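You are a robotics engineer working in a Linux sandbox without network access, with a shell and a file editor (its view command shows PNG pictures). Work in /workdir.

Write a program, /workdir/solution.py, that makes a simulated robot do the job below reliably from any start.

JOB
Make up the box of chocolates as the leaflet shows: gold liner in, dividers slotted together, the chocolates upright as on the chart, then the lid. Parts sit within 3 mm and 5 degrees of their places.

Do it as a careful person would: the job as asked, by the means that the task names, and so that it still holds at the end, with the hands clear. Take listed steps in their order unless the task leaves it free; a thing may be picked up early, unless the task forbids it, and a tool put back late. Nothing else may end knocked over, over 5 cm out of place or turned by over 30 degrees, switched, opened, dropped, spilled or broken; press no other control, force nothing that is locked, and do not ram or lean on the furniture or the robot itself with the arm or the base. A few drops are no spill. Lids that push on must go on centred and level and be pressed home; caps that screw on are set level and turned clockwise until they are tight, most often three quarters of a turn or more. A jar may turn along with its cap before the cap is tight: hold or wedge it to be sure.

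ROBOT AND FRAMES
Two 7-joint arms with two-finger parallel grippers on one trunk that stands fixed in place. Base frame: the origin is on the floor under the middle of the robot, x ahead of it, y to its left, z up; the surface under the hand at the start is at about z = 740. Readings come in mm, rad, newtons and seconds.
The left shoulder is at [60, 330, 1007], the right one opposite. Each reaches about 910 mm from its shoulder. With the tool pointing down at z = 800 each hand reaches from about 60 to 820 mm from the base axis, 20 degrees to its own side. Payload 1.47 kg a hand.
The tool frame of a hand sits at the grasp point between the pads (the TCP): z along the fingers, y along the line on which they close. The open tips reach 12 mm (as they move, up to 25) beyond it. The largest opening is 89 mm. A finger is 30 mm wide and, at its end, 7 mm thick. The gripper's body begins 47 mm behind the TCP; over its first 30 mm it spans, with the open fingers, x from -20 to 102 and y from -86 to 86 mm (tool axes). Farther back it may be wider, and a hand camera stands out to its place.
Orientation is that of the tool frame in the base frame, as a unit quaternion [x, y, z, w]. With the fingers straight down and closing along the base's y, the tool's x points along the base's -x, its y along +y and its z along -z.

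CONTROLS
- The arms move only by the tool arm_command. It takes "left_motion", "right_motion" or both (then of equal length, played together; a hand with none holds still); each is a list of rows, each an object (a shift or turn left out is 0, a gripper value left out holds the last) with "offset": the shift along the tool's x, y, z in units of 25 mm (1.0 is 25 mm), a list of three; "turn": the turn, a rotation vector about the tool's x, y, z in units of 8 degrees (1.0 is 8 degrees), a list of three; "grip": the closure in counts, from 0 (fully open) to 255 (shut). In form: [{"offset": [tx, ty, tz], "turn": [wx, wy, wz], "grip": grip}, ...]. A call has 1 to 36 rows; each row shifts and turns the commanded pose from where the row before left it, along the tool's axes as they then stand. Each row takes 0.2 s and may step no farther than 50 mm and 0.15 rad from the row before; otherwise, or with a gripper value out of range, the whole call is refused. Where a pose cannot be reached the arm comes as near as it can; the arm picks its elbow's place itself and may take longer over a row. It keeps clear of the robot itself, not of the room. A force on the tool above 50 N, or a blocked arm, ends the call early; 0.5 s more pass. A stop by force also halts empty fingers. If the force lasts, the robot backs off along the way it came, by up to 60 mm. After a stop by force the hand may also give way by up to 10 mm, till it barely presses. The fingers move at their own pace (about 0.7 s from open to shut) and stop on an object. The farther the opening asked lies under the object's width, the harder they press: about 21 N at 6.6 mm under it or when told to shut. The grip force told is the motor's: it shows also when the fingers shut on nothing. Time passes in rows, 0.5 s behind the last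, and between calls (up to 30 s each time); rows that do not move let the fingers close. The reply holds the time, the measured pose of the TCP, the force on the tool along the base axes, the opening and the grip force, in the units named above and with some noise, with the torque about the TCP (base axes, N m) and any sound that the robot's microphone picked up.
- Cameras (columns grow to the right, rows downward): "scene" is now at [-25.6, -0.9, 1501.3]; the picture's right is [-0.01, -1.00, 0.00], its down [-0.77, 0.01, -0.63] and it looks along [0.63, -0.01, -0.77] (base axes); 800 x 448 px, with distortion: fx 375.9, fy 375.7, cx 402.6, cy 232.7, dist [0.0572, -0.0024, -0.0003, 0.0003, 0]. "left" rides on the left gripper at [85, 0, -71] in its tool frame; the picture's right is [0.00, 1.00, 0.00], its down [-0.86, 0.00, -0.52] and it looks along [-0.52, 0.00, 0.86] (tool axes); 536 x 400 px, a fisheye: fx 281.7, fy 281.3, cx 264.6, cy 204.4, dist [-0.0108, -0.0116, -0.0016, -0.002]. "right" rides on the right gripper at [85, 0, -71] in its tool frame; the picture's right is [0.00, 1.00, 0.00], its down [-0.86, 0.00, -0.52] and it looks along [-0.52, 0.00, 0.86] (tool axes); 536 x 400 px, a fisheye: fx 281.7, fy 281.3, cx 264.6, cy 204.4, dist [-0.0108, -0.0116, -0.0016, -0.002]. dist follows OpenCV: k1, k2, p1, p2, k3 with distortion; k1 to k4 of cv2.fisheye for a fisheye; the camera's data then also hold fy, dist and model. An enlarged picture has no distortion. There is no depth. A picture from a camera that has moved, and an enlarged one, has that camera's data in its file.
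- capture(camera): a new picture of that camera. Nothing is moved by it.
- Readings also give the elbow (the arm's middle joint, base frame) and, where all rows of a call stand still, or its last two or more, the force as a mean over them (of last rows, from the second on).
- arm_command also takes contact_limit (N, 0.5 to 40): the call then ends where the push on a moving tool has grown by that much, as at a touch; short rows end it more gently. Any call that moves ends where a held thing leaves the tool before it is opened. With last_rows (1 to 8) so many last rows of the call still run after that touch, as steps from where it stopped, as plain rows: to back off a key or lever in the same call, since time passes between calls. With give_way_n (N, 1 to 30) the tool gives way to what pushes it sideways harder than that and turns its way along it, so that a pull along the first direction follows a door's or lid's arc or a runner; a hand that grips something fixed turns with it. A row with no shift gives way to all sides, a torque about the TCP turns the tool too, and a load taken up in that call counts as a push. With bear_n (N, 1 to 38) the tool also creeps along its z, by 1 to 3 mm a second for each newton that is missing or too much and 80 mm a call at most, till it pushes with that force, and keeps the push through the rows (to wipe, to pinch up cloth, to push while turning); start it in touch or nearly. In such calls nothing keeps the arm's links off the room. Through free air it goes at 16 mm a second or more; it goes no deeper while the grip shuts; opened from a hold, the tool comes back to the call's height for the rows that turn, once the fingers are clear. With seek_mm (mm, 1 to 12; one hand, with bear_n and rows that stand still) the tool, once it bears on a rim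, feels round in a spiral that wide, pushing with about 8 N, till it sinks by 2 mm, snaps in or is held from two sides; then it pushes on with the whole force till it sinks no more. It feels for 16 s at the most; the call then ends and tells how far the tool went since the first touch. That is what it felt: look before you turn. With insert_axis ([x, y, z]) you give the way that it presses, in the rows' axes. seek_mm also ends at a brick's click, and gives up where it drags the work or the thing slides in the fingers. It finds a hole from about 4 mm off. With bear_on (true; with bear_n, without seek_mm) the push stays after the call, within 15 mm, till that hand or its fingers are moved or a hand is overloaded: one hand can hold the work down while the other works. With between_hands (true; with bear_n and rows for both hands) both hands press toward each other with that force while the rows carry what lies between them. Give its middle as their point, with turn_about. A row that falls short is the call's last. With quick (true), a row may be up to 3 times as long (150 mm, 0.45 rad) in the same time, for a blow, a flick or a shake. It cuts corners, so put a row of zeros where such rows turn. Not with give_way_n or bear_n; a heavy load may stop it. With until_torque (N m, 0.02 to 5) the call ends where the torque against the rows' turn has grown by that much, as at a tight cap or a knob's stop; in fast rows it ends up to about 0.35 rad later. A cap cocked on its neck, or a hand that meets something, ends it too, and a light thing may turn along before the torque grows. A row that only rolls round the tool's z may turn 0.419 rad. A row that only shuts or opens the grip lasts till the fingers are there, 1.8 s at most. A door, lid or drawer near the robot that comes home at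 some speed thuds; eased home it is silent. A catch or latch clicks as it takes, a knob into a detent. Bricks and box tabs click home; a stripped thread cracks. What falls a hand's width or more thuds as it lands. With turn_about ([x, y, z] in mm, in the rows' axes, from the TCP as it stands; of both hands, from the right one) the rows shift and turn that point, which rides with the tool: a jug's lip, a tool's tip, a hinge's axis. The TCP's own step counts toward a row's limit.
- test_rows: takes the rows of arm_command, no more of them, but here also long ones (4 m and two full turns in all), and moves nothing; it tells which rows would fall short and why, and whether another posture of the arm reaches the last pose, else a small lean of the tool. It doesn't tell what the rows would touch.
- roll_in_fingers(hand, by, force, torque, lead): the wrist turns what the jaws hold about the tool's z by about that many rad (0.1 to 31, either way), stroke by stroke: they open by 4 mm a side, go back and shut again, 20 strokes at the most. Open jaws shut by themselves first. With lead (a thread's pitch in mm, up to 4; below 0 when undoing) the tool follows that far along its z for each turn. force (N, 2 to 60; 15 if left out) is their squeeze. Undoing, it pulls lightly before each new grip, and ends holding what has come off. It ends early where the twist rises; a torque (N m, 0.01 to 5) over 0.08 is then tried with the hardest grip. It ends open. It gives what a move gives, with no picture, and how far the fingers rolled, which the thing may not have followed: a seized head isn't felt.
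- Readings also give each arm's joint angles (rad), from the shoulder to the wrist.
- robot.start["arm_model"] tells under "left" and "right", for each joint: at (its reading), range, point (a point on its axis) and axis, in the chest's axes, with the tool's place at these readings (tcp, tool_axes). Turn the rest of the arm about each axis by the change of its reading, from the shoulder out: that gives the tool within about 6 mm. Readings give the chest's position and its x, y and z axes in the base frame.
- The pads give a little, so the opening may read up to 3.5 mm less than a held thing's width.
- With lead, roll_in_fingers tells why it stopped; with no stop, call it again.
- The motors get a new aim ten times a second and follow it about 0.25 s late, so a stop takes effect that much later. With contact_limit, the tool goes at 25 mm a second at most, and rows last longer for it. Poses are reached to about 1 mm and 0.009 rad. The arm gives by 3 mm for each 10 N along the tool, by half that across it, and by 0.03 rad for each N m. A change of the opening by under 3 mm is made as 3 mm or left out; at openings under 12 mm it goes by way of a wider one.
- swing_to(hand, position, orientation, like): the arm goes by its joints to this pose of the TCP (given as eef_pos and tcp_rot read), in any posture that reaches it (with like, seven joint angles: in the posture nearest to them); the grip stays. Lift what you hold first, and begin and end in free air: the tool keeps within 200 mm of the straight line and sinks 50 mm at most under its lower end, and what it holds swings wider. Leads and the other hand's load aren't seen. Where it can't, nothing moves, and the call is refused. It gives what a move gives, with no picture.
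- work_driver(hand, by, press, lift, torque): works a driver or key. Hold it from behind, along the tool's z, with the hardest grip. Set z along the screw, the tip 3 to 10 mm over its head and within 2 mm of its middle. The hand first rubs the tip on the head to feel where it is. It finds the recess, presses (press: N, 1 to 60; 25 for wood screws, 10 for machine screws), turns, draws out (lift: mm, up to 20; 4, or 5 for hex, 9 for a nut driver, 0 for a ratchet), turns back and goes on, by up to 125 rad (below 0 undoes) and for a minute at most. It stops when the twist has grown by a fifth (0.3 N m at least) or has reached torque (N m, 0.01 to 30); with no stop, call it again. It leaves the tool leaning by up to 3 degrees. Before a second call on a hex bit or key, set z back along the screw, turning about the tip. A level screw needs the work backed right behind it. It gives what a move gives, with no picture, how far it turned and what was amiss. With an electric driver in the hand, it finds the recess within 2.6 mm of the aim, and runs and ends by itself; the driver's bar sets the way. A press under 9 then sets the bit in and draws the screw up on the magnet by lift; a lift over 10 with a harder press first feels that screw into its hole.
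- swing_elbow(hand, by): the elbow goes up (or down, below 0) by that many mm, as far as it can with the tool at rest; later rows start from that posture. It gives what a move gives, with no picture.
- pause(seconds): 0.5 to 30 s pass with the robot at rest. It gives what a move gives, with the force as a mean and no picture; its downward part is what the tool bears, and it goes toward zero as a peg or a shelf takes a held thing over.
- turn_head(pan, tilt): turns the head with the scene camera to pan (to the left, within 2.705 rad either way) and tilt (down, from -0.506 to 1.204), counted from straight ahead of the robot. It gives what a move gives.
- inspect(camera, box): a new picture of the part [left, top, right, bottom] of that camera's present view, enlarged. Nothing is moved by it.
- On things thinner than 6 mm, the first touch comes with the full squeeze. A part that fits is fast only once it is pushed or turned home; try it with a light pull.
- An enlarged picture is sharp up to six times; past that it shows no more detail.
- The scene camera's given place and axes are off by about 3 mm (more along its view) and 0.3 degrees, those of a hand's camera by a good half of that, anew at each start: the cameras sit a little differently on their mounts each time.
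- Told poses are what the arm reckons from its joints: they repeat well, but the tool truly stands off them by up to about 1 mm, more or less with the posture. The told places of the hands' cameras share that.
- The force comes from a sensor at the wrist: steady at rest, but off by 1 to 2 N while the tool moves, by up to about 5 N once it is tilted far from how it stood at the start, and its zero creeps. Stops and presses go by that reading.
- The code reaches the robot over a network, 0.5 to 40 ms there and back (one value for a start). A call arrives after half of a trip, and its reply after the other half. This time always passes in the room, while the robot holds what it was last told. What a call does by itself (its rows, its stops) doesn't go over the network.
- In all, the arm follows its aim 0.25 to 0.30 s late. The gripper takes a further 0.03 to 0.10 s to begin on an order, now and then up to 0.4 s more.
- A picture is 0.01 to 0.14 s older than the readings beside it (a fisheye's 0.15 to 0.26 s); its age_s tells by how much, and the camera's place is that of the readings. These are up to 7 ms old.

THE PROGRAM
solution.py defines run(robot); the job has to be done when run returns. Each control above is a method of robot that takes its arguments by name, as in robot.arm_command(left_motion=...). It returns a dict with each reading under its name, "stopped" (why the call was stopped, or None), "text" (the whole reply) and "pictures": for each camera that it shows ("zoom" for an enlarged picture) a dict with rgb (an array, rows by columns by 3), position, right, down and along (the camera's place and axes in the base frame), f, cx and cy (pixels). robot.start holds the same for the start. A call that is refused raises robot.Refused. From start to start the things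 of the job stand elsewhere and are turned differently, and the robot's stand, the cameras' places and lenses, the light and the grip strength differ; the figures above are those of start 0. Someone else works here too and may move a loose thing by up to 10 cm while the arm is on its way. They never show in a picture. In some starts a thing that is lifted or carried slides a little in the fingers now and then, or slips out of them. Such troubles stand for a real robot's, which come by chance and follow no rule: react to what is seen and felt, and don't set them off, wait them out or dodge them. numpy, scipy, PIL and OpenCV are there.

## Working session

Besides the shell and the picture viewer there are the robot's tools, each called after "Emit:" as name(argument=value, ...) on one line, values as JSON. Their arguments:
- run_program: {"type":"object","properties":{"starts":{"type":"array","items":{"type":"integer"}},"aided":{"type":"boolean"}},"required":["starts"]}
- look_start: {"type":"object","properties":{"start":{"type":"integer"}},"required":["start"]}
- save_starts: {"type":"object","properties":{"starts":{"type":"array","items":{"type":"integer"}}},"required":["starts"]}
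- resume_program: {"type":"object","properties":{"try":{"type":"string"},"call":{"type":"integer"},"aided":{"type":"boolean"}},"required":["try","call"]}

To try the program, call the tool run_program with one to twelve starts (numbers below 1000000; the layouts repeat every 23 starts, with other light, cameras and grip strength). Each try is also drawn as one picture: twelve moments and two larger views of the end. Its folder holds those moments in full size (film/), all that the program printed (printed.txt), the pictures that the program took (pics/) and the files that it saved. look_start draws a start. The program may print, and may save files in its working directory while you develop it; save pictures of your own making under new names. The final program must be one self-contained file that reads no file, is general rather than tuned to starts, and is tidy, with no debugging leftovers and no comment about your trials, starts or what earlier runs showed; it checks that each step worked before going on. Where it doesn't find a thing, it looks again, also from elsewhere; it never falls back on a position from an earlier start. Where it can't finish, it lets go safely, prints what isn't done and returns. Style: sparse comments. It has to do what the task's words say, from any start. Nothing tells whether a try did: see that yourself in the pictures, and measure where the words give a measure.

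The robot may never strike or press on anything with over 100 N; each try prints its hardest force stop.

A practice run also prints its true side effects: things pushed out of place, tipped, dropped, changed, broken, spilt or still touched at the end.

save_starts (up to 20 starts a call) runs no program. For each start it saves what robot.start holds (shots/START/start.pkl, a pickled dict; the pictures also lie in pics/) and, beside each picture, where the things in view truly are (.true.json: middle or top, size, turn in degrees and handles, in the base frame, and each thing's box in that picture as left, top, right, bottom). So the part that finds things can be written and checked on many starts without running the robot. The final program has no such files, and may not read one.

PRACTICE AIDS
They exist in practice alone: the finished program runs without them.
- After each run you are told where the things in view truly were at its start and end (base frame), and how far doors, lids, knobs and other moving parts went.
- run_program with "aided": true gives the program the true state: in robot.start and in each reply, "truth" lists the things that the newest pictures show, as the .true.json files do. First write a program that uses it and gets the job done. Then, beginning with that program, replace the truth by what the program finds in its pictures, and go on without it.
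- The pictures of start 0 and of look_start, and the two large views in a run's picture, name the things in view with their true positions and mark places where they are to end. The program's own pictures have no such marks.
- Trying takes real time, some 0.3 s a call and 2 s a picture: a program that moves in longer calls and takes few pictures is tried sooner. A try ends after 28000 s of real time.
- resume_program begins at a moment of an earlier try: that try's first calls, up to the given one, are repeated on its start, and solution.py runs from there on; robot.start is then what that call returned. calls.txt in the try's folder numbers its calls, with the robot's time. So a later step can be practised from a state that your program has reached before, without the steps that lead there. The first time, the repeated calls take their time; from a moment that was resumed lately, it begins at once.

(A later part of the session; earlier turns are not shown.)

```bash
cd /workdir && cat src/d_grasp.py src/e_place.py
```

```text
# ---------------------------------------------------------------- ways to take hold

class Grasp:
    """A tool pose, how wide to open for it, the width to be felt there and the opening to ask for.
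    With sink, the finger tips are meant to end on the ground, up to so far short of the pose."""

    def __init__(self, tool, opening, width, asked, cost, sink=0.0, turn=None):
        self.tool, self.opening, self.width, self.asked, self.cost = tool, opening, width, asked, cost
        self.sink, self.turn, self.arm = sink, turn, None


def pinch(point, along, pitch, width, low, aside=None):
    """The tool pose that grips at point with its pads along a level direction, its fingers pitched toward that
    direction and the lowest corner of their tips `low` mm under the point."""
    aside = np.clip(20 * pitch, -8, 8) if aside is None else aside
    depth = (low - 15 * abs(np.sin(pitch)) + aside * np.sin(pitch)) / np.cos(pitch)
    upright = pose(point, np.stack([along, np.cross(along, Z), -Z], 1))
    return upright @ pose(turn=pitch * Y) @ pose([aside, 0, depth - tip_reach(width)])


def wall_grasps(tray):
    width = 2.8 if tray.shape is BOX else 1.8
    a, b, top = tray.shape.hi - [width / 2, width / 2, 0]
    spots = [((x, s * b, top), X) for s in (-1, 1) for x in (0, -30, 30, -60, 60)]
    spots += [((s * a, y, top), Y) for s in (-1, 1) for y in (0, -43, 43)]
    for point, along in spots:
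        lever = 0.03 * abs(point @ along) + 0.02 * abs(point @ (X + Y - along))
        for pitch in (0, 0.15, 0.3, 0.45, 0.6):
            for side in (-1, 1):
                tool = tray.pose @ pinch(point, side * along, pitch, width, 7.5 + 2 * pitch)
                yield Grasp(tool, 14, width, 0, lever + 3 * pitch)


def face_grasps(T):
    """By its faces at the top edge of a divider, where the fingers will find room in the box."""
    for x in (0, -42, 42):
        for side in (-1, 1):
            for pitch in (0, 0.15, 0.3):
                yield Grasp(T @ pinch(np.array([x, 0, 18]), side * X, pitch, 2, 7.5), 13, 2.0, 0, 10 * pitch + abs(x) / 20)


def strip_grasps(divider):
    """A divider that doesn't stand the right way up is taken from above, across whatever width it offers."""
    T = divider.pose
    if T[2, 2] > 0.9:
        yield from face_grasps(T)
    across = unit(np.cross(Z, T[:3, 0]))
    frame = pose(divider.middle, np.stack([T[:3, 0], across, np.cross(T[:3, 0], across)], 1))
    width, height = abs(frame[:3, 1:3].T @ T[:3, 1:3]) @ [2, 18]
    low, sink = (0.0, 0.0) if width < 10 else (height / 2 + 1, 2.8)
    for x in np.linspace(-1, 1, 11) * (divider.shape.hi[0] + 2):
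        for side in (-1, 1):
            for pitch in (0, 0.15, 0.3):
                for spare in (12, 5):
                    cost = 6 + 10 * pitch + abs(abs(x) - 45) / 20 + (spare < 10) + 2 * (abs(x) > divider.shape.hi[0])
                    yield Grasp(frame @ pinch(x * X, side * X, pitch, width, low), max(width + spare, 13), width, 0, cost, sink, 0.0)


def bow_grasps(lid):
    for along, opening, width, asked, cost in ((X, 34, 17.7, 10, 0.0), (Y, 80, 57.0, 53, 1.0)):
        for pitch in (0, 0.1, 0.2, 0.3, 0.4, 0.5, 0.6):
            for side in (-1, 1):
                tool = lid.pose @ pinch(31 * Z, side * along, pitch, width, 7.5, 12 * pitch)
                yield Grasp(tool, opening, width, asked, cost + 3 * pitch)


def sweet_grasps(sweet, level):
    """Straight down and high on the cup, for the box; else any way that brings it nearer and more upright."""
    axis = sweet.pose[:3, 2]
    rim = sweet.place + 1.3 * axis
    low = rim[2] - sweet.place[2] + 8.0
    if sweet.tilt < 0.8:
        for yaw in np.arange(24) * np.pi / 12:
            crooked = 3 * abs(np.cross(heading(yaw), Z) @ axis)
            if level:
                yield Grasp(pinch(rim, heading(yaw), 0, 26, 3.5), 40, 26.5, 23.5, -10)
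            for aside, opening in ((-9, 40), (9, 40), (0, 31), (-9, 31), (9, 31)):
                yield Grasp(pinch(rim, heading(yaw), 0, 26, 4.5, aside), opening, 26.5, 23, crooked + 8 - opening / 10, turn=0.0)
            for pitch in np.arange(0, 1.15, 0.14):
                yield Grasp(pinch(rim, heading(yaw), pitch, 26, low), 42, 26.5, 23, crooked + 2 * pitch, turn=0.0)
        return
    for yaw in np.arange(24) * np.pi / 12:
        width = 26.5 - 5 * (np.cross(heading(yaw), Z) @ axis) ** 2
        for aside in (0, -9, 9):
            yield Grasp(pinch(sweet.place, heading(yaw), 0, 26, 3.5, aside), 36, width, 18, 30 + abs(aside) / 9, turn=0.0)
    pitches = np.arange(-0.5, 1.15, 0.2)
    for yaw in np.arange(0, 2 * np.pi, np.pi / (12 if sweet.tilt > 2.8 else 1)) + np.arctan2(axis[1], axis[0]):
        lean = np.arctan2(axis @ heading(yaw), axis[2])
        for first in pitches:
            for last in pitches:
                left = abs((lean - last + first + np.pi) % (2 * np.pi) - np.pi)
                aside = np.clip(10 * first, -4, 7)
                cost = 4 * max(left, 0.15) + 0.5 * (abs(first) + abs(last))
                yield Grasp(pinch(rim, heading(yaw), first, 26, low, aside), 42, 26.5, 22, cost, turn=last - first)


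# ---------------------------------------------------------------- finding, fetching and carrying things

def lifted(T, level):
    return shifted(T, max(level - T[2, 3], 0) * Z)


def room(heights, points):
    return (points[:, 2] - heights[cells(points)]).min()


class Workplace:
    """Keeps track of what lies where, and moves the arms among it."""

    def __init__(self, robot):
        self.robot = robot
        self.arms = [Arm(robot, side) for side in HANDS]
        self.box, self.liner = Thing(BOX, None, 'box'), Thing(LINER, None, 'liner')
        self.lid, self.rack = Thing(LID, None, 'lid'), Thing(RACK, None, 'rack')
        self.dividers = [Thing(shape, None, name + ' divider') for shape, name in 2 * [(LONG, 'long')] + 3 * [(SHORT, 'short')]]
        self.sweets, self.packed, self.filled = [], [], {}
        self.head, self.head_fix, self.before = None, np.eye(4), None
        self.mishaps, self.lost_at = 0, np.array([550, 0, TABLE])
        self.survey, self.board, self.fixed = None, None, np.full(MAP.shape[:2], TABLE + 100)

    @property
    def things(self):
        parts = [self.box, self.liner, self.lid, self.rack, *self.dividers, *self.sweets, *self.filled.values()]
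        return [thing for thing in parts if thing.pose is not None]

    @property
    def base(self):
        """The part that the next one goes into."""
        return self.liner if self.liner in self.packed else self.box

    def move_base(self, T):
        change = T @ inv(self.base.pose)
        for thing in [self.box, *self.packed, *self.filled.values()]:
            thing.pose = change @ thing.pose

    def heights(self, margin, without=()):
        tops = [thing.top() for thing in self.things if not self.holder(thing) and thing not in without]
        return ndimage.maximum_filter(np.maximum.reduce([self.fixed] + tops), 2 * round(margin / CELL) + 1)

    def travel(self, arm, goal, clear=12.0):
        """Up as far as is needed, across and down; the other arm makes way."""
        for other in self.arms:
            if other is not arm and gap(goal, arm.home)[0] > 1:
                self.park(other)
        if not arm.load:
            arm.raise_elbow(140)
        heights, points = self.heights(12), arm.bulk()
        level = min(arm.tool[2, 3], goal[2, 3])
        while True:
            start, end = lifted(arm.tool, level), lifted(goal, level)
            lack = clear - min(room(heights, apply(T, points)) for T in [start] + arm.path(start, end, arm.wrist, 12))
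            if lack <= 0 or level > 1080:
                return arm.go(start, end, goal)
            level += lack + 1

    def park(self, arm):
        if gap(arm.tool, arm.home)[0] > 10:
            self.travel(arm, arm.home, 30.0)
            arm.raise_elbow(100)

    def behold(self, arm, points, far, yaw=None, aside=0.0):
        """Pictures of these points from about that far beyond the TCP, and that far to its side."""
        middle, heights = (points.min(0) + points.max(0)) / 2, self.heights(12)
        yaw = arm.outward(middle) if yaw is None else yaw
        ways = [(pitch, turn) for pitch in np.arange(0, 1.1, 0.15) for turn in np.arange(-np.pi, np.pi, np.pi / 8)]
        for pitch, turn in sorted(ways, key=lambda way: 4 * way[0] + abs(way[1])):
            for side in (1, -1):
                T = tool_down(middle, yaw + turn) @ pose(turn=pitch * Y) @ pose([0.32 * far - 62 - abs(aside) / 3, side * aside, -far])
                if arm.reaches(T) and room(heights, apply(T, arm.bulk())) > 12:
                    self.travel(arm, T)
                    return arm.look(points)
        raise Trouble('there is no place to look from')

    def nearest(self, point):
        return min(self.arms, key=lambda arm: np.linalg.norm(arm.shoulder - point) + 100 * (arm.load is not None))

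    def look_twice(self, points, far, yaw=None, aside=50):
        arm = self.nearest(points.mean(0))
        return [view for side in (1, -1) for view in self.behold(arm, points, far, yaw, side * aside)]

    def head_look(self, points):
        uv = lens(self.head, apply(inv(self.head_fix @ camera_pose(self.head)), points))
        last = np.array(self.head['rgb'].shape[1::-1]) - 1
        box = np.concatenate([np.clip(uv.min(0), 0, last - 10), np.clip(uv.max(0), 10, last)])
        picture = self.robot.inspect(camera='scene', box=box.astype(int).tolist())['pictures']['zoom']
        return View(picture, self.head_fix @ camera_pose(picture))

    def overview(self):
        for arm in self.arms:
            self.park(arm)
        return [self.head_look(corners((x0, y0, TABLE), (x1, y1, TABLE + 30)))
                for x0, x1 in ((270, 640), (600, 1040)) for y0, y1 in ((170, 590), (-190, 230), (-550, -130))]

    def begin(self):
        """Brings the three cameras into agreement, by the fingers and by two corners of the board."""
        for arm in self.arms:
            arm.calibrate()
        self.robot.turn_head(pan=0.03 + 0.08 * np.sin(2 * self.mishaps), tilt=0.9)
        self.head = self.robot.capture(camera='scene')['pictures']['scene']
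        views = self.overview()
        rough = Survey(views).find_board()
        board = pose([*rough[:2, 3], TABLE], yaw_of(rough) * Z)
        close = [view for arm in self.arms for view in self.behold(
            arm, apply(board, corners((-200, 300 * arm.sign, 0), (-40, 460 * arm.sign, 8))), 170)]
        exact, quality = fit(close, BOARD, board, [5, 5, 0.3, 0.001, 0.001, 0.008])
        self.board = exact if quality > 0.5 else board
        self.head_fix = self.board @ inv(rough)
        for view in views:
            view.move(self.head_fix)
        self.look_round(views)

    def look_round(self, views=None):
        """Finds all the parts anew."""
        survey = self.survey = Survey(views or self.overview())
        survey.furnish(self.board)
        for thing in (self.lid, self.liner):
            if thing not in self.packed and not self.holder(thing):
                thing.pose = survey.find(thing.shape, over=[self.base] * (self.base.pose is not None))
        if self.lid not in self.packed and not self.holder(self.box):
            T = survey.find(self.base.shape, beside=[self.lid] * (self.lid.pose is not None))
            if T is not None and self.base.pose is None:
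                self.box.pose = T
            elif T is not None:
                T = min((T, T @ HALF_TURN), key=lambda T: gap(T, self.base.pose)[1]) @ pose((self.base.pose - self.box.pose)[2, 3] * Z)
                if abs(apply(T, self.base.shape.corners) - self.base.outline())[:, :2].max() > 10:
                    self.move_base(T)
        if self.rack.pose is None:
            self.rack.pose = survey.find_rack()
            if self.rack.pose is None:
                self.look_elsewhere(self.rack)
            for divider, slot in zip(self.dividers, (2, 3, -1, 0, 1)):
                divider.pose = self.rack.pose @ pose(30 * slot * Y)
        self.sweets = [sweet for sweet in self.sweets if self.holder(sweet)]
        self.sweets += survey.find_chocolates(self.things)
        self.fixed = survey.clutter(self.things)

    def look_elsewhere(self, thing):
        """Looks with the hands, from high over each half of the table, for a part that the head doesn't see."""
        for arm in self.arms:
            for ahead in (-120, 40):
                middle = apply(self.board, [ahead, 220 * arm.sign, 0])
                survey = Survey(self.behold(arm, corners(middle - 300 * (X + Y), middle + 300 * (X + Y)), 330))
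                survey.ground = self.survey.ground
                thing.pose = survey.find_rack() if thing is self.rack else survey.find(thing.shape)
                if thing.pose is not None:
                    return
        raise Trouble(f"the {thing.name} doesn't show")

    def scan(self, views, middle, reach):
        """Adds the chocolates that a hand's pictures show within reach (x, y) of a point."""
        self.sweets = [sweet for sweet in self.sweets if self.holder(sweet) or (abs(sweet.place - middle)[:2] > reach).any()]
        heights, fits = self.heights(6, self.sweets), []
        for x in np.arange(-reach[0], reach[0] + 1, 15):
            for y in np.arange(-reach[1], reach[1] + 1, 15):
                point = middle + [x, y, 0]
                point[2] = min(heights[cells(point)], TABLE + 36) + HEIGHT / 2
                seeing = [view for view in views if view.inside(view.project(point), 0)]
                if seeing:
                    fits.append(fit_chocolate(seeing, point, [4, 4, 4], count=80))
        fits = [fit_chocolate(views, sweet.place, [2, 2, 2]) for sweet in distinct(fits, 1.2)]
        self.sweets += distinct(fits, 2.6, [*self.sweets, *self.filled.values()])

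    def holder(self, thing):
        return next((arm for arm in self.arms if arm.load is thing), None)

    def recover(self):
        """Draws the hands back, with what they still hold, and looks at the table again."""
        for arm in self.arms:
            arm.play([row(), row()], watch=False)
            if arm.load and not arm.holds():
                self.lost_at, arm.load.pose, arm.load = arm.load.middle, None, None
            if not arm.load:
                arm.grip(max(arm.opening + 3, 13))
            arm.go(lifted(arm.tool, min(arm.tool[2, 3] + 50, 850)))
        if self.board is not None:
            self.look_round()

    def covers(self, thing):
        """The things near one that may hide some of it."""
        return [(other.shape, other.pose, 0.3) for other in self.things
                if other is not thing and not self.holder(other) and np.linalg.norm(other.place - thing.place) < 170]

    def is_level(self, thing):
        """Whether a thing rests on even ground."""
        ground = self.survey.ground[cells(apply(thing.pose, skin([(thing.shape.lo - 3, thing.shape.hi + 3)], 5.0)))]
        return np.ptp(ground) < 1 and thing.place[2] + thing.shape.lo[2] < ground.max() + 6

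    def locate(self, thing, views, unsure):
        """Fits a loose thing to a hand's pictures, starting within about `unsure` mm of it."""
        level = self.is_level(thing)
        if thing.shape is SWEET:
            found = fit_chocolate(views, thing.place, [unsure, unsure, 0.7 if level else 2.0])
            if found.quality < 2.2:
                raise Trouble('a chocolate is not where it was')
            thing.pose, thing.kind = found.pose, found.kind
            if thing.tilt < 0.45 and self.is_level(thing):
                found.place[2] = self.survey.ground[cells(found.place)] + HEIGHT / 2
                thing.pose = fit_chocolate(views, found.place, [1, 1, 0.05], Z, 0.01).pose
            return
        if thing in self.dividers:
            spread = [1.5 * unsure, unsure, 0.3, 0.02, 0.003, 0.006 * unsure] if thing.tilt < 0.05 else [1.5, 1, 1, 0.05, 0.008, 0.008]
        else:
            spread = [unsure, unsure] + ([1.0, 0.003, 0.003] if level else [1.5, 0.02, 0.02]) + [0.01 * unsure]
        T, quality = sure_fit(views, thing.shape, thing.pose, spread, self.covers(thing))
        if quality < 0.8 and thing not in self.dividers:
            askew = sure_fit(views, thing.shape, thing.pose, [3, 3, 3, 0.04, 0.04, 0.03], self.covers(thing))
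            T, quality = max((T, quality), askew, key=lambda result: result[1])
        if quality < 0.65:
            raise Trouble(f'the {thing.name} is not where it was')
        thing.pose = T

    def whim(self, grasp):
        """After repeated mishaps other grasps get their turn."""
        return max(self.mishaps - 1, 0) * np.sin(2.4 * self.mishaps + 2 * yaw_of(grasp.tool) + grasp.tool[:2, 3].sum() / 30)

    def choose(self, thing):
        """The best grasp that an arm reaches with room to spare."""
        if thing.shape is SWEET:
            grasps = sweet_grasps(thing, self.is_level(thing) and thing.tilt < 0.1)
        else:
            grasps = {BOX: wall_grasps, LINER: wall_grasps, LID: bow_grasps}.get(thing.shape, strip_grasps)(thing)
        options = []
        for grasp in grasps:
            for arm in self.arms:
                stretch = max(arm.stretch(grasp.tool), arm.stretch(shifted(grasp.tool, 45 * Z)))
                if stretch < 632 and arm.reaches(grasp.tool):
                    cost = grasp.cost + 0.3 * abs(arm.split(grasp.tool)[6]) + stretch / 400 + max(stretch - 610, 0) / 40
                    cost += self.whim(grasp) - 0.4 * (gap(arm.tool, grasp.tool)[0] < 200)
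                    options.append((cost, len(options), arm, grasp))
        tight, wide = self.heights(2, [thing]), self.heights(8, [thing])
        best = (np.inf, None, None)
        for cost, _, arm, grasp in sorted(options):
            if cost > best[0]:
                break
            points = apply(grasp.tool, hand_points(grasp.opening))
            cost += 1.5 * (room(wide, points) < 0.5 - grasp.sink)
            if cost < best[0] and room(tight, points) > 0.5 - grasp.sink:
                best = (cost, arm, grasp)
        if best[1] is None:
            raise Trouble(f'no hand can take the {thing.name}')
        best[2].arm = best[1]
        return best[2]

    def pick(self, thing):
        """Looks at a thing, takes it and lifts it; returns the grasp."""
        if self.holder(thing):
            return self.holder(thing).grasp
        if thing.pose is None:
            self.look_elsewhere(thing)
        grasp = self.choose(thing)
        far, aside = (75, 60) if thing.shape is SWEET or thing in self.dividers else (120, 0)
        views = self.behold(grasp.arm, thing.outline(16), far, yaw_of(grasp.tool), aside)
        self.locate(thing, views, 3.0)
        grasp = self.choose(thing)
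        for _ in range(4):
            arm, above = grasp.arm, shifted(grasp.tool, 45 * Z)
            arm.grip(grasp.opening)
            self.travel(arm, above)
            latest = arm.look(thing.outline(16 if thing.shape is SWEET else 6))
            before = thing.pose
            self.locate(thing, latest, 1.5)
            if np.linalg.norm(thing.place - before[:3, 3]) < 7:
                self.locate(thing, views + latest, 1.0)
            grasp = self.choose(thing)
            distance, turn = gap(shifted(grasp.tool, 45 * Z), above)
            if grasp.arm is arm and distance < 8 and turn < 0.3:
                break
        arm = grasp.arm
        arm.grip(grasp.opening)
        self.travel(arm, shifted(grasp.tool, 25 * Z), 0.0)
        arm.trim(shifted(grasp.tool, 25 * Z), 0.7)
        arm.feel(-Z, arm.tool[2, 3] - grasp.tool[2, 3], 2.5 if grasp.sink else 5.0)
        if arm.tool[2, 3] - grasp.tool[2, 3] > 2.5 + grasp.sink / 2:
            raise Trouble(f'the fingers met something at the {thing.name}')
        self.close_on(arm, thing, grasp)
        arm.go(shifted(arm.tool, 20 * Z))
        return grasp

    def close_on(self, arm, thing, grasp):
        arm.grip(grasp.asked)
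        least = 1.0 if thing in self.dividers else max(0.5 * grasp.width, grasp.asked + 1)
        if not least < arm.opening < 1.1 * grasp.width + 1.5 + grasp.sink:
            raise Trouble(f'the {thing.name} is not in the fingers')
        miss = inv(arm.tool) @ grasp.tool
        arm.hold = pose(miss[:3, 3] * [1, 0, 1], rotvec(miss) * Y) @ inv(grasp.tool) @ thing.pose
        arm.load, arm.grasp, arm.width = thing, grasp, arm.opening

    def let_go(self, arm):
        thing, arm.load = arm.load, None
        arm.grip(max(arm.opening + 7, 13))
        arm.go(shifted(arm.tool, 40 * Z))
        return thing

    def see_load(self, arm, views):
        """Finds how the load sits in the fingers; it may have slid."""
        thing = arm.load
        for view in views:
            view.screens = view.screens[:1]
        if thing.shape is SWEET:
            found = fit_chocolate(views, thing.place, [0.15, 0.15, 1.5], thing.pose[:3, 2], 0.03)
            T, quality = found.pose, found.quality / 4
        else:
            spread = [1.5, 0.4, 1.0, 0.04, 0.02, 0.008]
            if thing in self.dividers:
                spread = [1.5, 0.15, 0.5, 0.002, 0.004, 0.002] if arm.opening < 6 else [1.5, 0.2, 0.7, 0.04, 0.02, 0.002]
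            T, quality = sure_fit(views, thing.shape, thing.pose, spread, self.covers(thing), arm.tool @ pose(20 * Z))
        if quality < 0.45:
            raise Trouble(f"the {thing.name} doesn't show in the fingers")
        thing.pose, arm.hold = T, inv(arm.tool) @ T

    def see_base(self, views, unsure=1.0):
        base = self.base
        tilt = [min(unsure, 1.0), 0.002, 0.002] if self.is_level(self.box) else [1.0, 0.01, 0.01]
        T, quality = sure_fit(views, base.shape, base.pose, [unsure, unsure, *tilt, 0.01 * unsure], self.covers(base))
        if quality < 0.65:
            raise Trouble('the box is not where it was')
        self.move_base(T)

    def free_spots(self, size, without):
        """Points of the map with even, empty ground that far round them (x, y)."""
        heights, window = self.heights(0, [without]), (np.array(size) // CELL * 2 + 1).astype(int)
        even = ndimage.maximum_filter(heights, window) - ndimage.minimum_filter(self.survey.ground, window) < 0.5
        spots = np.dstack([MAP[..., :2], self.survey.ground])[::3, ::3][even[::3, ::3]]
        return spots, np.max([np.linalg.norm((spots - arm.shoulder)[:, :2], axis=1) for arm in self.arms], 0)
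```

```bash
cd /workdir && cat src/f_job.py
```

```text
# ---------------------------------------------------------------- the job

CHART_ROWS = (('raspberry', 'white', 'green tea', 'dark'),
              ('gold foil', 'strawberry', 'strawberry', 'gold foil'),
              ('dark', 'green tea', 'white', 'raspberry'))
PITCH, BOX_FLOOR, LINER_FLOOR, OFF_CENTRE = 42.0, 3.6, 2.1, 2.6
CELLS = [(kind, np.array([(column - 1.5) * PITCH, (1 - line) * PITCH, LINER_FLOOR + HEIGHT / 2]))
         for line, kinds in enumerate(CHART_ROWS) for column, kind in enumerate(kinds)]
DIVIDER_SEATS = ([pose([0, y, LINER_FLOOR]) for y in (-PITCH / 2, PITCH / 2)]
                 + [pose([x, 0, LINER_FLOOR], np.pi / 2 * Z) for x in (0, -PITCH, PITCH)])


class Job(Workplace):
    stock_known = True

    def easier(self, arm, T):
        """Of a pose for the load and the same half turned, the one that suits the arm."""
        def effort(T):
            tool = T @ inv(arm.hold)
            return 100 * (not arm.reaches(tool)) + abs(arm.split(tool)[6]) + arm.stretch(tool) / 200
        return min((T, T @ HALF_TURN), key=effort)

    def station_box(self):
        """Sets the box on even ground that both arms reach."""
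        spots, far = self.free_spots((68 + 22, 89 + 22), self.box)
        if not len(spots):
            return
        spot = spots[np.argmin(far + 2 * np.maximum(450 - spots[:, 0], 0))]
        arm = self.pick(self.box).arm
        goal = self.easier(arm, pose(spot, np.pi / 2 * Z))
        arm.go(shifted(arm.tool, 15 * Z))
        self.see_load(arm, arm.look(self.box.outline(10)))
        self.travel(arm, shifted(goal, 12 * Z) @ inv(arm.hold), 20.0)
        arm.feel(-Z, 16)
        self.let_go(arm)
        self.box.pose = pose([*self.box.place[:2], spot[2]], yaw_of(self.box.pose) * Z)

    def measure_base(self, arm):
        self.see_base(self.behold(arm, self.box.outline(12), 110), 2.5)

    def look_past(self, arm, over):
        """Liner and lid hide the base: they are held aside, turned as they will go on, to see both."""
        views, across = [], unit(over[:3, 1] * [1, 1, 0])
        bulge = (apply(over @ arm.hold, [0, 0, 0]) - over[:3, 3]) @ across
        for side in (-1, 1):
            T = shifted(over, 95 * side * across - 35 * unit(over[:3, 0] * [1, 1, 0]))
            T = lifted(T, T[2, 3] + 6 - room(self.heights(6), apply(T, arm.bulk())))
            if side * bulge > -10 and arm.stretch(T) < 640:
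                self.travel(arm, T, 5.0)
                self.see_load(arm, arm.look(arm.load.outline(8)))
                views += arm.look(self.box.outline(12))
        self.see_base(views, 2.5)

    def lower(self, arm, seat, hover, near, level):
        """Brings the load over its seat on the base and feels its way down; tries again where it stands on a rim."""
        thing = arm.load
        seat = inv(self.base.pose) @ self.easier(arm, self.base.pose @ seat)

        def goal(rise, aside=(0, 0)):
            return self.base.pose @ pose([*aside, rise]) @ seat @ inv(arm.hold)

        def look(unsure):
            views = arm.look(self.liner.outline(6))
            self.see_base(views, unsure)
            self.see_load(arm, views)

        for aside in 2 * max(near[:2]) * np.array([(0, 0), (0, 0), (1, 1), (-1, -1), (1, -1), (-1, 1)]):
            if thing in self.dividers:
                self.travel(arm, goal(hover + 36))
                look(1.5)
                arm.go(goal(hover))
                look(0.3)
            else:
                self.look_past(arm, goal(hover + 6))
                self.travel(arm, goal(hover), 0.0)
                self.see_load(arm, arm.look(thing.outline(8)))
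            arm.trim(goal(hover, aside), near, level, 25)
            arm.feel(-self.base.pose[:3, 2], hover + 6, 2.0, 1.2)
            self.note('lowered', (inv(self.base.pose @ seat) @ thing.pose))
            if apply(inv(self.base.pose @ seat), thing.place)[2] < 5:
                return self.base.pose @ seat
            arm.go(shifted(arm.tool, (goal(hover + 6) - arm.tool)[2, 3] * Z))
        raise Trouble(f"the {thing.name} doesn't go home")

    def confirm(self, arm, thing, seat):
        """Looks whether a part that has been let go sits in its place."""
        views = self.behold(arm, self.box.outline(12), 110, yaw_of(arm.tool), 30)
        thing.pose, quality = sure_fit(views, thing.shape, seat, [1, 1, 1.5, 0.015, 0.015, 0.01], self.covers(thing))
        miss = (thing.outline() - apply(seat, thing.shape.corners)) @ self.base.pose[:3, :3]
        self.note('confirm', abs(miss).max(0), quality)
        if quality < 0.65 or abs(miss).max() > 3.5:
            raise Trouble(f"the {thing.name} doesn't sit right")
        self.packed.append(thing)

    def fit_liner(self):
        arm = self.pick(self.liner).arm
        seat = self.lower(arm, pose(BOX_FLOOR * Z), 14.0, [0.3, 0.3, 1.0], [0.007, 0.007, 0.003])
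        self.let_go(arm)
        self.confirm(arm, self.liner, seat)
        self.liner.pose = pose([*self.liner.place[:2], seat[2, 3]], yaw_of(self.liner.pose) * Z) if self.is_level(self.box) else self.liner.pose

    def resting_line(self, point, yaw, half):
        """The line in space, borne by the things under it, that shows at this point and yaw of the map."""
        steps, heights = np.linspace(-1, 1, 41), self.heights(2)
        seen = line = point + np.outer(steps * half, heading(yaw))
        for _ in range(2):
            slope, level = optimize.linprog([0, 1], -np.vander(steps, 2), -heights[cells(line)], bounds=(None, None)).x
            line = np.array([self.survey.seen_at(p, z + 5) - 5 * Z for p, z in zip(seen, level + slope * steps)])
        along = unit(line[-1] - line[0])
        return pose(line[20], np.arctan2(along[1], along[0]) * Z) @ pose(turn=-np.arcsin(along[2]) * Y)

    def seek(self, divider):
        """Finds a divider that has strayed, by what has changed on the table since it stood in the rack."""
        before, gone = self.before
        divider.pose, best = None, 0.7
        self.fixed = self.survey.ground
        lines = [(score, self.resting_line(point, yaw, divider.shape.hi[0]))
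                 for point, yaw, score in self.survey.changes(before, gone, (gone.place + self.box.place) / 2)]
        self.fixed, found = self.survey.clutter(self.things), None
        for score, line in sorted(lines + [(0.6, gone.pose)], key=lambda line: -line[0]):
            near = Thing(divider.shape, line)
            views = self.look_twice(near.outline(25), 110, yaw_of(line), 60)
            T, quality = fit_strip(views, divider.shape, line, self.covers(near))
            self.note('seek', line[:3, 3], np.degrees(yaw_of(line)), score, '->', apply(T, 9 * Z), np.degrees([yaw_of(T), angle(T[:3, 2], Z)]), quality)
            if quality > best and all(other.pose is None or np.linalg.norm(other.middle - apply(T, 9 * Z)) > 8 for other in self.dividers):
                found, best = T, quality
            if best > 0.85:
                break
        if found is None:
            raise Trouble(f"the {divider.name} doesn't show")
        divider.pose = found
        self.fixed = self.survey.clutter(self.things)

    def hand_over(self, giver):
        """The other hand takes a divider that is held by its long edges; the hands lean toward each other."""
        divider, taker = giver.load, next(arm for arm in self.arms if arm is not giver)
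        self.see_load(giver, giver.look(divider.outline(8)))
        grasps = [g for g in face_grasps(np.eye(4)) if abs(g.tool[0, 3] - inv(giver.hold)[0, 3]) > 37 and g.tool[2, 2] < -0.999]
        spots, far = self.free_spots((20, 20), divider)
        heights, options = self.heights(12), []
        for spot in spots[np.argsort(far + 2 * np.maximum(450 - spots[:, 0], 0))[:600:100]]:
            for yaw in np.add.outer([0, np.pi], [-0.5, 0, 0.5]).ravel():
                T = pose(spot, yaw * Z) @ pose(turn=np.pi / 4 * giver.sign * np.sign(np.cos(yaw)) * X)
                for grasp in grasps:
                    tools = {giver: T @ inv(giver.hold), taker: T @ grasp.tool}
                    rise = 20 - min(room(heights, apply(tool, arm.bulk())) for arm, tool in tools.items())
                    tools = {arm: shifted(tool, rise * Z) for arm, tool in tools.items()}
                    if all(arm.reaches(tool) and arm.sign * tool[1, 2] < -0.3 for arm, tool in tools.items()):
                        cost = grasp.cost + rise / 30 + sum(abs(arm.split(tool)[6]) for arm, tool in tools.items())
                        options.append((cost, len(options), tools[giver], grasp))
        if not options:
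            raise Trouble('there is no room to pass the divider on')
        _, _, tool, grasp = min(options)
        self.travel(giver, tool)
        inside = grasp.tool
        taker.grip(20)
        taker.go(divider.pose @ inside @ pose(-150 * Z))
        views = []
        for step in ([-20, 0, -70], [0, 0, -45]):
            taker.go(divider.pose @ inside @ pose(step))
            views += taker.look(divider.outline(8))
        hand = [(gripper(giver.opening), giver.tool, 1.0)]
        T, quality = sure_fit(views, divider.shape, divider.pose, [1.5, 1, 1, 0.05, 0.01, 0.01], hand)
        self.note('hand over', inv(divider.pose) @ T, quality, giver.split(giver.tool)[3:], taker.split(taker.tool)[3:])
        divider.pose = T if quality > 0.7 else divider.pose
        grasp.tool, grasp.arm = divider.pose @ inside, taker
        taker.go(grasp.tool @ pose(-15 * Z))
        taker.trim(grasp.tool @ pose(-15 * Z), 0.5)
        taker.feel(taker.tool[:3, 2], 15, 3.0)
        self.close_on(taker, divider, grasp)
        giver.load = None
        giver.grip(30)
        giver.go(giver.tool @ pose(-120 * Z))
        return taker

    def lay_flat(self, arm):
        """Lets a divider that is held askew fall on its face, on even ground."""
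        divider = arm.load
        spots, far = self.free_spots((45, 105), divider)
        heights = self.heights(10)
        for spot in spots[np.argsort(far)[::20]]:
            for yaw in (-np.pi / 2, np.pi / 2):
                T = tool_down([0, 0, 0], yaw) @ pose(turn=0.55 * (arm.opening < 6) * X)
                T = shifted(T, spot - apply(T @ arm.hold, 9 * Z))
                T = shifted(T, (3 - room(heights, apply(T, arm.bulk()))) * Z)
                if arm.reaches(T) and apply(T @ arm.hold, 9 * Z)[2] < spot[2] + 22:
                    self.travel(arm, T)
                    arm.load = None
                    arm.grip(40)
                    return arm.go(shifted(arm.tool, 40 * Z))
        raise Trouble('there is no room to lay the divider down')

    def take_divider(self, divider):
        """Returns the arm that holds the divider upright by its top edge."""
        if self.before is None:
            self.before = Survey(self.overview()), Thing(divider.shape, divider.pose)
        elif not any(arm.load for arm in self.arms):
            self.seek(divider)
        grasp = self.pick(divider)
        if grasp.turn is None:
            return grasp.arm
        if grasp.arm.opening > 15.5:
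            return self.hand_over(grasp.arm)
        self.lay_flat(grasp.arm)
        self.look_round()
        return self.take_divider(divider)

    def fit_divider(self, divider, seat):
        arm = self.take_divider(divider)
        across = abs((self.base.pose @ seat)[:3, 1])
        near, level = (0.45 - 0.3 * across, 0.0015) if divider.shape is LONG else (0.3 + 0.2 * across, 0.005)
        seat = self.lower(arm, seat, 21.5, [*near[:2], 1.0], [0.007, 0.007, level])
        self.let_go(arm)
        self.confirm(arm, divider, seat)
        divider.pose, self.before = seat, None

    def cell(self, index):
        return apply(self.liner.pose, CELLS[index][1])

    def free_cells(self, kind, arm):
        return [index for index, (wanted, _) in enumerate(CELLS)
                if wanted == kind and index not in self.filled and arm.stretch(tool_down(self.cell(index) + 45 * Z, 0)) < 632
                and all(self.holder(sweet) or np.linalg.norm((sweet.place - self.cell(index))[:2]) > 30 for sweet in self.sweets)]

    def pack_chocolate(self, sweet):
        grasp = self.pick(sweet)
        arm = grasp.arm
        free = self.free_cells(sweet.kind, arm)
        if grasp.turn is not None or not free:
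            return self.set_aside(arm, grasp.turn or 0.0)
        index = min(free, key=lambda i: np.linalg.norm(self.cell(i) - sweet.place))
        yaw = arm.outward(self.cell(index)) + np.clip(arm.split(arm.tool)[6], -1.6, 1.6)

        def goal(rise):
            T = tool_down([0, 0, 0], yaw)
            T[:2, 3] = (self.cell(index) - apply(T @ arm.hold, [0, 0, 0]))[:2]
            T[2, 3] = apply(self.liner.pose, CELLS[index][1] * [1, 1, 0] + LINER.hi[2] * Z)[2] + tip_reach(arm.opening) + rise
            return T

        self.travel(arm, goal(24))
        self.see_base(arm.look(self.liner.outline(6)), 1.0)
        self.see_load(arm, arm.look(sweet.outline(14)))
        arm.go(goal(14))
        arm.trim(goal(14), [0.4, 0.4, 1.0], 0.009)
        if arm.feel(-Z, arm.tool[2, 3] - goal(1.2)[2, 3], 2.5) and arm.tool[2, 3] > goal(3.5)[2, 3]:
            raise Trouble('the chocolate met something in the box')
        self.note('release', inv(self.liner.pose @ pose(CELLS[index][1])) @ sweet.pose)
        self.let_go(arm)
        self.sweets.remove(sweet)
        sweet.pose = pose(self.cell(index))
        found = fit_chocolate(arm.look(sweet.outline(16)), sweet.place, [2.5, 2.5, 0.05], Z, 0.01)
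        self.note('landed', inv(sweet.pose) @ found.pose, found.kind, found.quality)
        if found.quality < 2.2 or np.linalg.norm(found.place - sweet.place) > OFF_CENTRE:
            raise Trouble("a chocolate doesn't sit right in its cell")
        self.filled[index] = sweet

    def lift_out(self, sweet, index):
        """Takes a chocolate out of a cell, which leaves the fingers barely room; a try that fails centres it."""
        arm = self.nearest(sweet.place)
        square = round((arm.outward(sweet.place) - yaw_of(self.liner.pose)) / (np.pi / 2))

        def goal(rise, turn):
            return tool_down(self.cell(index) + (tip_reach(26) + rise) * Z, yaw_of(self.liner.pose) + turn * np.pi / 2)

        for turn in square + np.array([0, 1, 0, -1]):
            arm.grip(24)
            self.travel(arm, goal(40, turn), 5.0)
            self.see_base(arm.look(self.liner.outline(6)), 1.5)
            arm.go(goal(16, turn))
            arm.trim(goal(16, turn), [0.3, 0.3, 1.0])
            for _ in range(3):
                arm.feel(-Z, arm.tool[2, 3] - goal(1, turn)[2, 3], 4.0, 1.0)
            if arm.tool[2, 3] < goal(5, turn)[2, 3]:
                arm.grip(27.5)
                arm.feel(-Z, arm.tool[2, 3] - goal(-2, turn)[2, 3], 10.0, 1.0)
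            arm.grip(17.5)
            hold = inv(arm.tool) @ sweet.pose
            arm.play([row(-3 * Z)] * 9 + [row()])
            self.note('lift out', hold[:3, 3], arm.opening, arm.squeeze)
            if arm.opening > 19.5:
                hold[1, 3] = 0
                arm.load, arm.hold, arm.width = sweet, hold, arm.opening
                arm.grasp = Grasp(arm.tool, 24, arm.opening, 17.5, 0, turn=0.0)
                arm.grasp.arm = arm
                return
        raise Trouble("a chocolate doesn't come out of its cell")

    def take_stock(self):
        """Looks into every cell and round the box; a chocolate that lies wrong there counts as loose again."""
        reach = np.ptp(self.box.outline(), axis=0)[:2] / 2 + 35
        views = self.look_twice(self.box.outline(50), 190, yaw_of(self.box.pose) % np.pi - np.pi / 2, 40)
        self.see_base(views, 2.5)
        self.filled, wrong = {}, []
        for index, (kind, _) in enumerate(CELLS):
            sweet = fit_chocolate(views, self.cell(index), [3, 3, 1])
            if sweet.quality > 2.2 and sweet.tilt < 0.5:
                sweet = fit_chocolate(views, np.append(sweet.place[:2], self.cell(index)[2]), [1, 1, 0.05], Z, 0.01)
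            self.note('cell', index, kind, '|', sweet.kind, sweet.place - self.cell(index), np.degrees(sweet.tilt), sweet.quality)
            if sweet.quality > 2.2:
                if sweet.kind == kind and sweet.tilt < 0.5 and np.linalg.norm(sweet.place - self.cell(index)) < OFF_CENTRE:
                    self.filled[index] = sweet
                else:
                    wrong.append(sweet)
        self.sweets = [sweet for sweet in self.sweets if self.holder(sweet) or BOX.distance(self.box.pose, sweet.place * [1, 1, 0] + self.box.place * Z) > 0]
        if len(self.filled) + len(wrong) < len(CELLS):
            self.scan(views, self.box.middle, reach)
        self.sweets += distinct(wrong, 0, self.sweets)
        self.stock_known = True

    def search(self):
        """Goes over the table with the hands' cameras, from where a thing was last lost, till a chocolate shows."""
        places = [np.array([x, y, TABLE + 10]) for x in (370, 550, 730, 880) for y in (-500, -250, 0, 250, 500)]
        for place in [self.lost_at * [1, 1, 0] + TABLE * Z] + sorted(places, key=lambda p: np.linalg.norm(p - self.lost_at)):
            reach = np.array([90, 125, 0])
            try:
                self.scan(self.look_twice(corners(place - 1.2 * reach, place + 1.2 * reach), 190, 0.0, 40), place, reach[:2])
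            except Trouble:
                continue
            if self.sweets:
                return
        raise Trouble("the next chocolate doesn't show")

    def set_aside(self, arm, turn):
        """Puts a chocolate down on even ground that both arms reach, turned by so much about the fingers' axis."""
        sweet = arm.load
        spots, far = self.free_spots((34, 34), sweet)
        cost = np.linalg.norm(spots - sweet.place, axis=1) + 20 * np.maximum(far - 660, 0)
        pitch = np.arctan2(arm.tool[2, 0], -arm.tool[2, 2]) + turn
        heights, wide = self.heights(2), self.heights(10)
        for spot in spots[np.argsort(cost)[:2000:8]]:
            for twist in (0, 0.8, -0.8, 1.6, -1.6):
                T = tool_down(spot, arm.outward(spot) + twist) @ pose(turn=pitch * Y)
                T = shifted(T, (spot - apply(T @ arm.hold, [0, 0, 0])) * [1, 1, 0])
                T = shifted(T, (1.5 - room(heights, apply(T, arm.bulk()))) * Z)
                low = apply(T @ arm.hold, [0, 0, 0])[2] - spot[2] < 21
                if low and arm.reaches(T) and room(wide, apply(T, arm.bulk())) > 0.5:
                    self.travel(arm, shifted(T, 14 * Z))
                    arm.feel(-Z, 14)
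                    self.let_go(arm)
                    axis = sweet.pose[:3, 2] if sweet.tilt > 0.8 else Z
                    sweet.pose = Chocolate([*sweet.place[:2], spot[2] + HEIGHT / 2], axis).pose
                    return
        raise Trouble('there is no room to set a chocolate down')

    def fit_lid(self):
        arm = self.pick(self.lid).arm
        seat = self.lower(arm, pose((13 - BOX_FLOOR) * Z), 17.0, [0.3, 0.3, 1.0], [0.007, 0.007, 0.003])
        for force in (4, 8):
            arm.feel(-Z, 5, force, 1.0)
            self.note('pressed', inv(seat) @ self.lid.pose, arm.force)
        self.let_go(arm)
        self.confirm(arm, self.lid, seat)

    def note(self, *a):
        pass

    def next_chocolate(self):
        if self.mishaps or not self.stock_known:
            self.take_stock()
        if len(self.filled) == len(CELLS):
            return
        if not self.sweets:
            self.search()
        sweet = min(self.sweets, key=lambda sweet: -np.inf if self.holder(sweet) else
                    np.linalg.norm(sweet.place - self.box.place) + 100 * max(self.mishaps - 1, 0) * RANDOM.random())
        if LINER.distance(self.liner.pose, sweet.place) < 25 and abs(apply(inv(self.liner.pose), sweet.place) / LINER.hi)[:2].max() < 1:
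            self.stock_known = False
        for index in range(len(CELLS)):
            if not self.holder(sweet) and (abs(sweet.place - self.cell(index)) < [14, 14, 6]).all():
                self.lift_out(sweet, index)
        self.pack_chocolate(sweet)

    def pack_chocolates(self):
        for _ in range(60):
            self.attempt(self.next_chocolate)
            if len(self.filled) == len(CELLS):
                self.attempt(self.take_stock)
                if len(self.filled) == len(CELLS):
                    return
        raise Trouble("the chocolates don't come right")

    def attempt(self, step, *arguments):
        """Runs a step; after a mishap it looks at the table again and starts the step anew."""
        for count in range(7):
            self.mishaps = count
            try:
                if count:
                    self.recover()
                return step(*arguments)
            except (Trouble, self.robot.Refused) as trouble:
                self.note('TROUBLE', trouble)
                reason = str(trouble)
        raise Trouble(reason)

    def put_down(self, arm):
        """Sets down whatever the hand still holds, and takes the hand clear."""
        if arm.holds():
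            spots, far = self.free_spots((arm.load.shape.hi[0] + 15,) * 2, arm.load)
            if len(spots):
                T = tool_down(spots[far.argmin()] + 90 * Z, arm.outward(spots[far.argmin()]))
                self.travel(arm, T)
            arm.feel(-Z, arm.tool[2, 3] - TABLE)
            self.let_go(arm)
        arm.load = None
        self.park(arm)

    def work(self):
        steps = [('finding the parts', self.attempt, self.begin), ('setting the box ready', self.attempt, self.station_box),
                 ('the liner', self.attempt, self.fit_liner),
                 *[('a ' + divider.name, self.attempt, self.fit_divider, divider, seat) for divider, seat in zip(self.dividers, DIVIDER_SEATS)],
                 ('the chocolates', self.pack_chocolates), ('the lid', self.attempt, self.fit_lid)]
        try:
            while steps:
                steps[0][1](*steps[0][2:])
                steps.pop(0)
            print('The box is made up.')
        except Trouble as trouble:
            print(f'Not done, as {trouble}:', ', '.join(step[0] for step in steps))
        for arm in sorted(self.arms, key=lambda arm: arm.load is None):
            with contextlib.suppress(Trouble, self.robot.Refused):
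                self.put_down(arm)


def run(robot):
    Job(robot).work()
```

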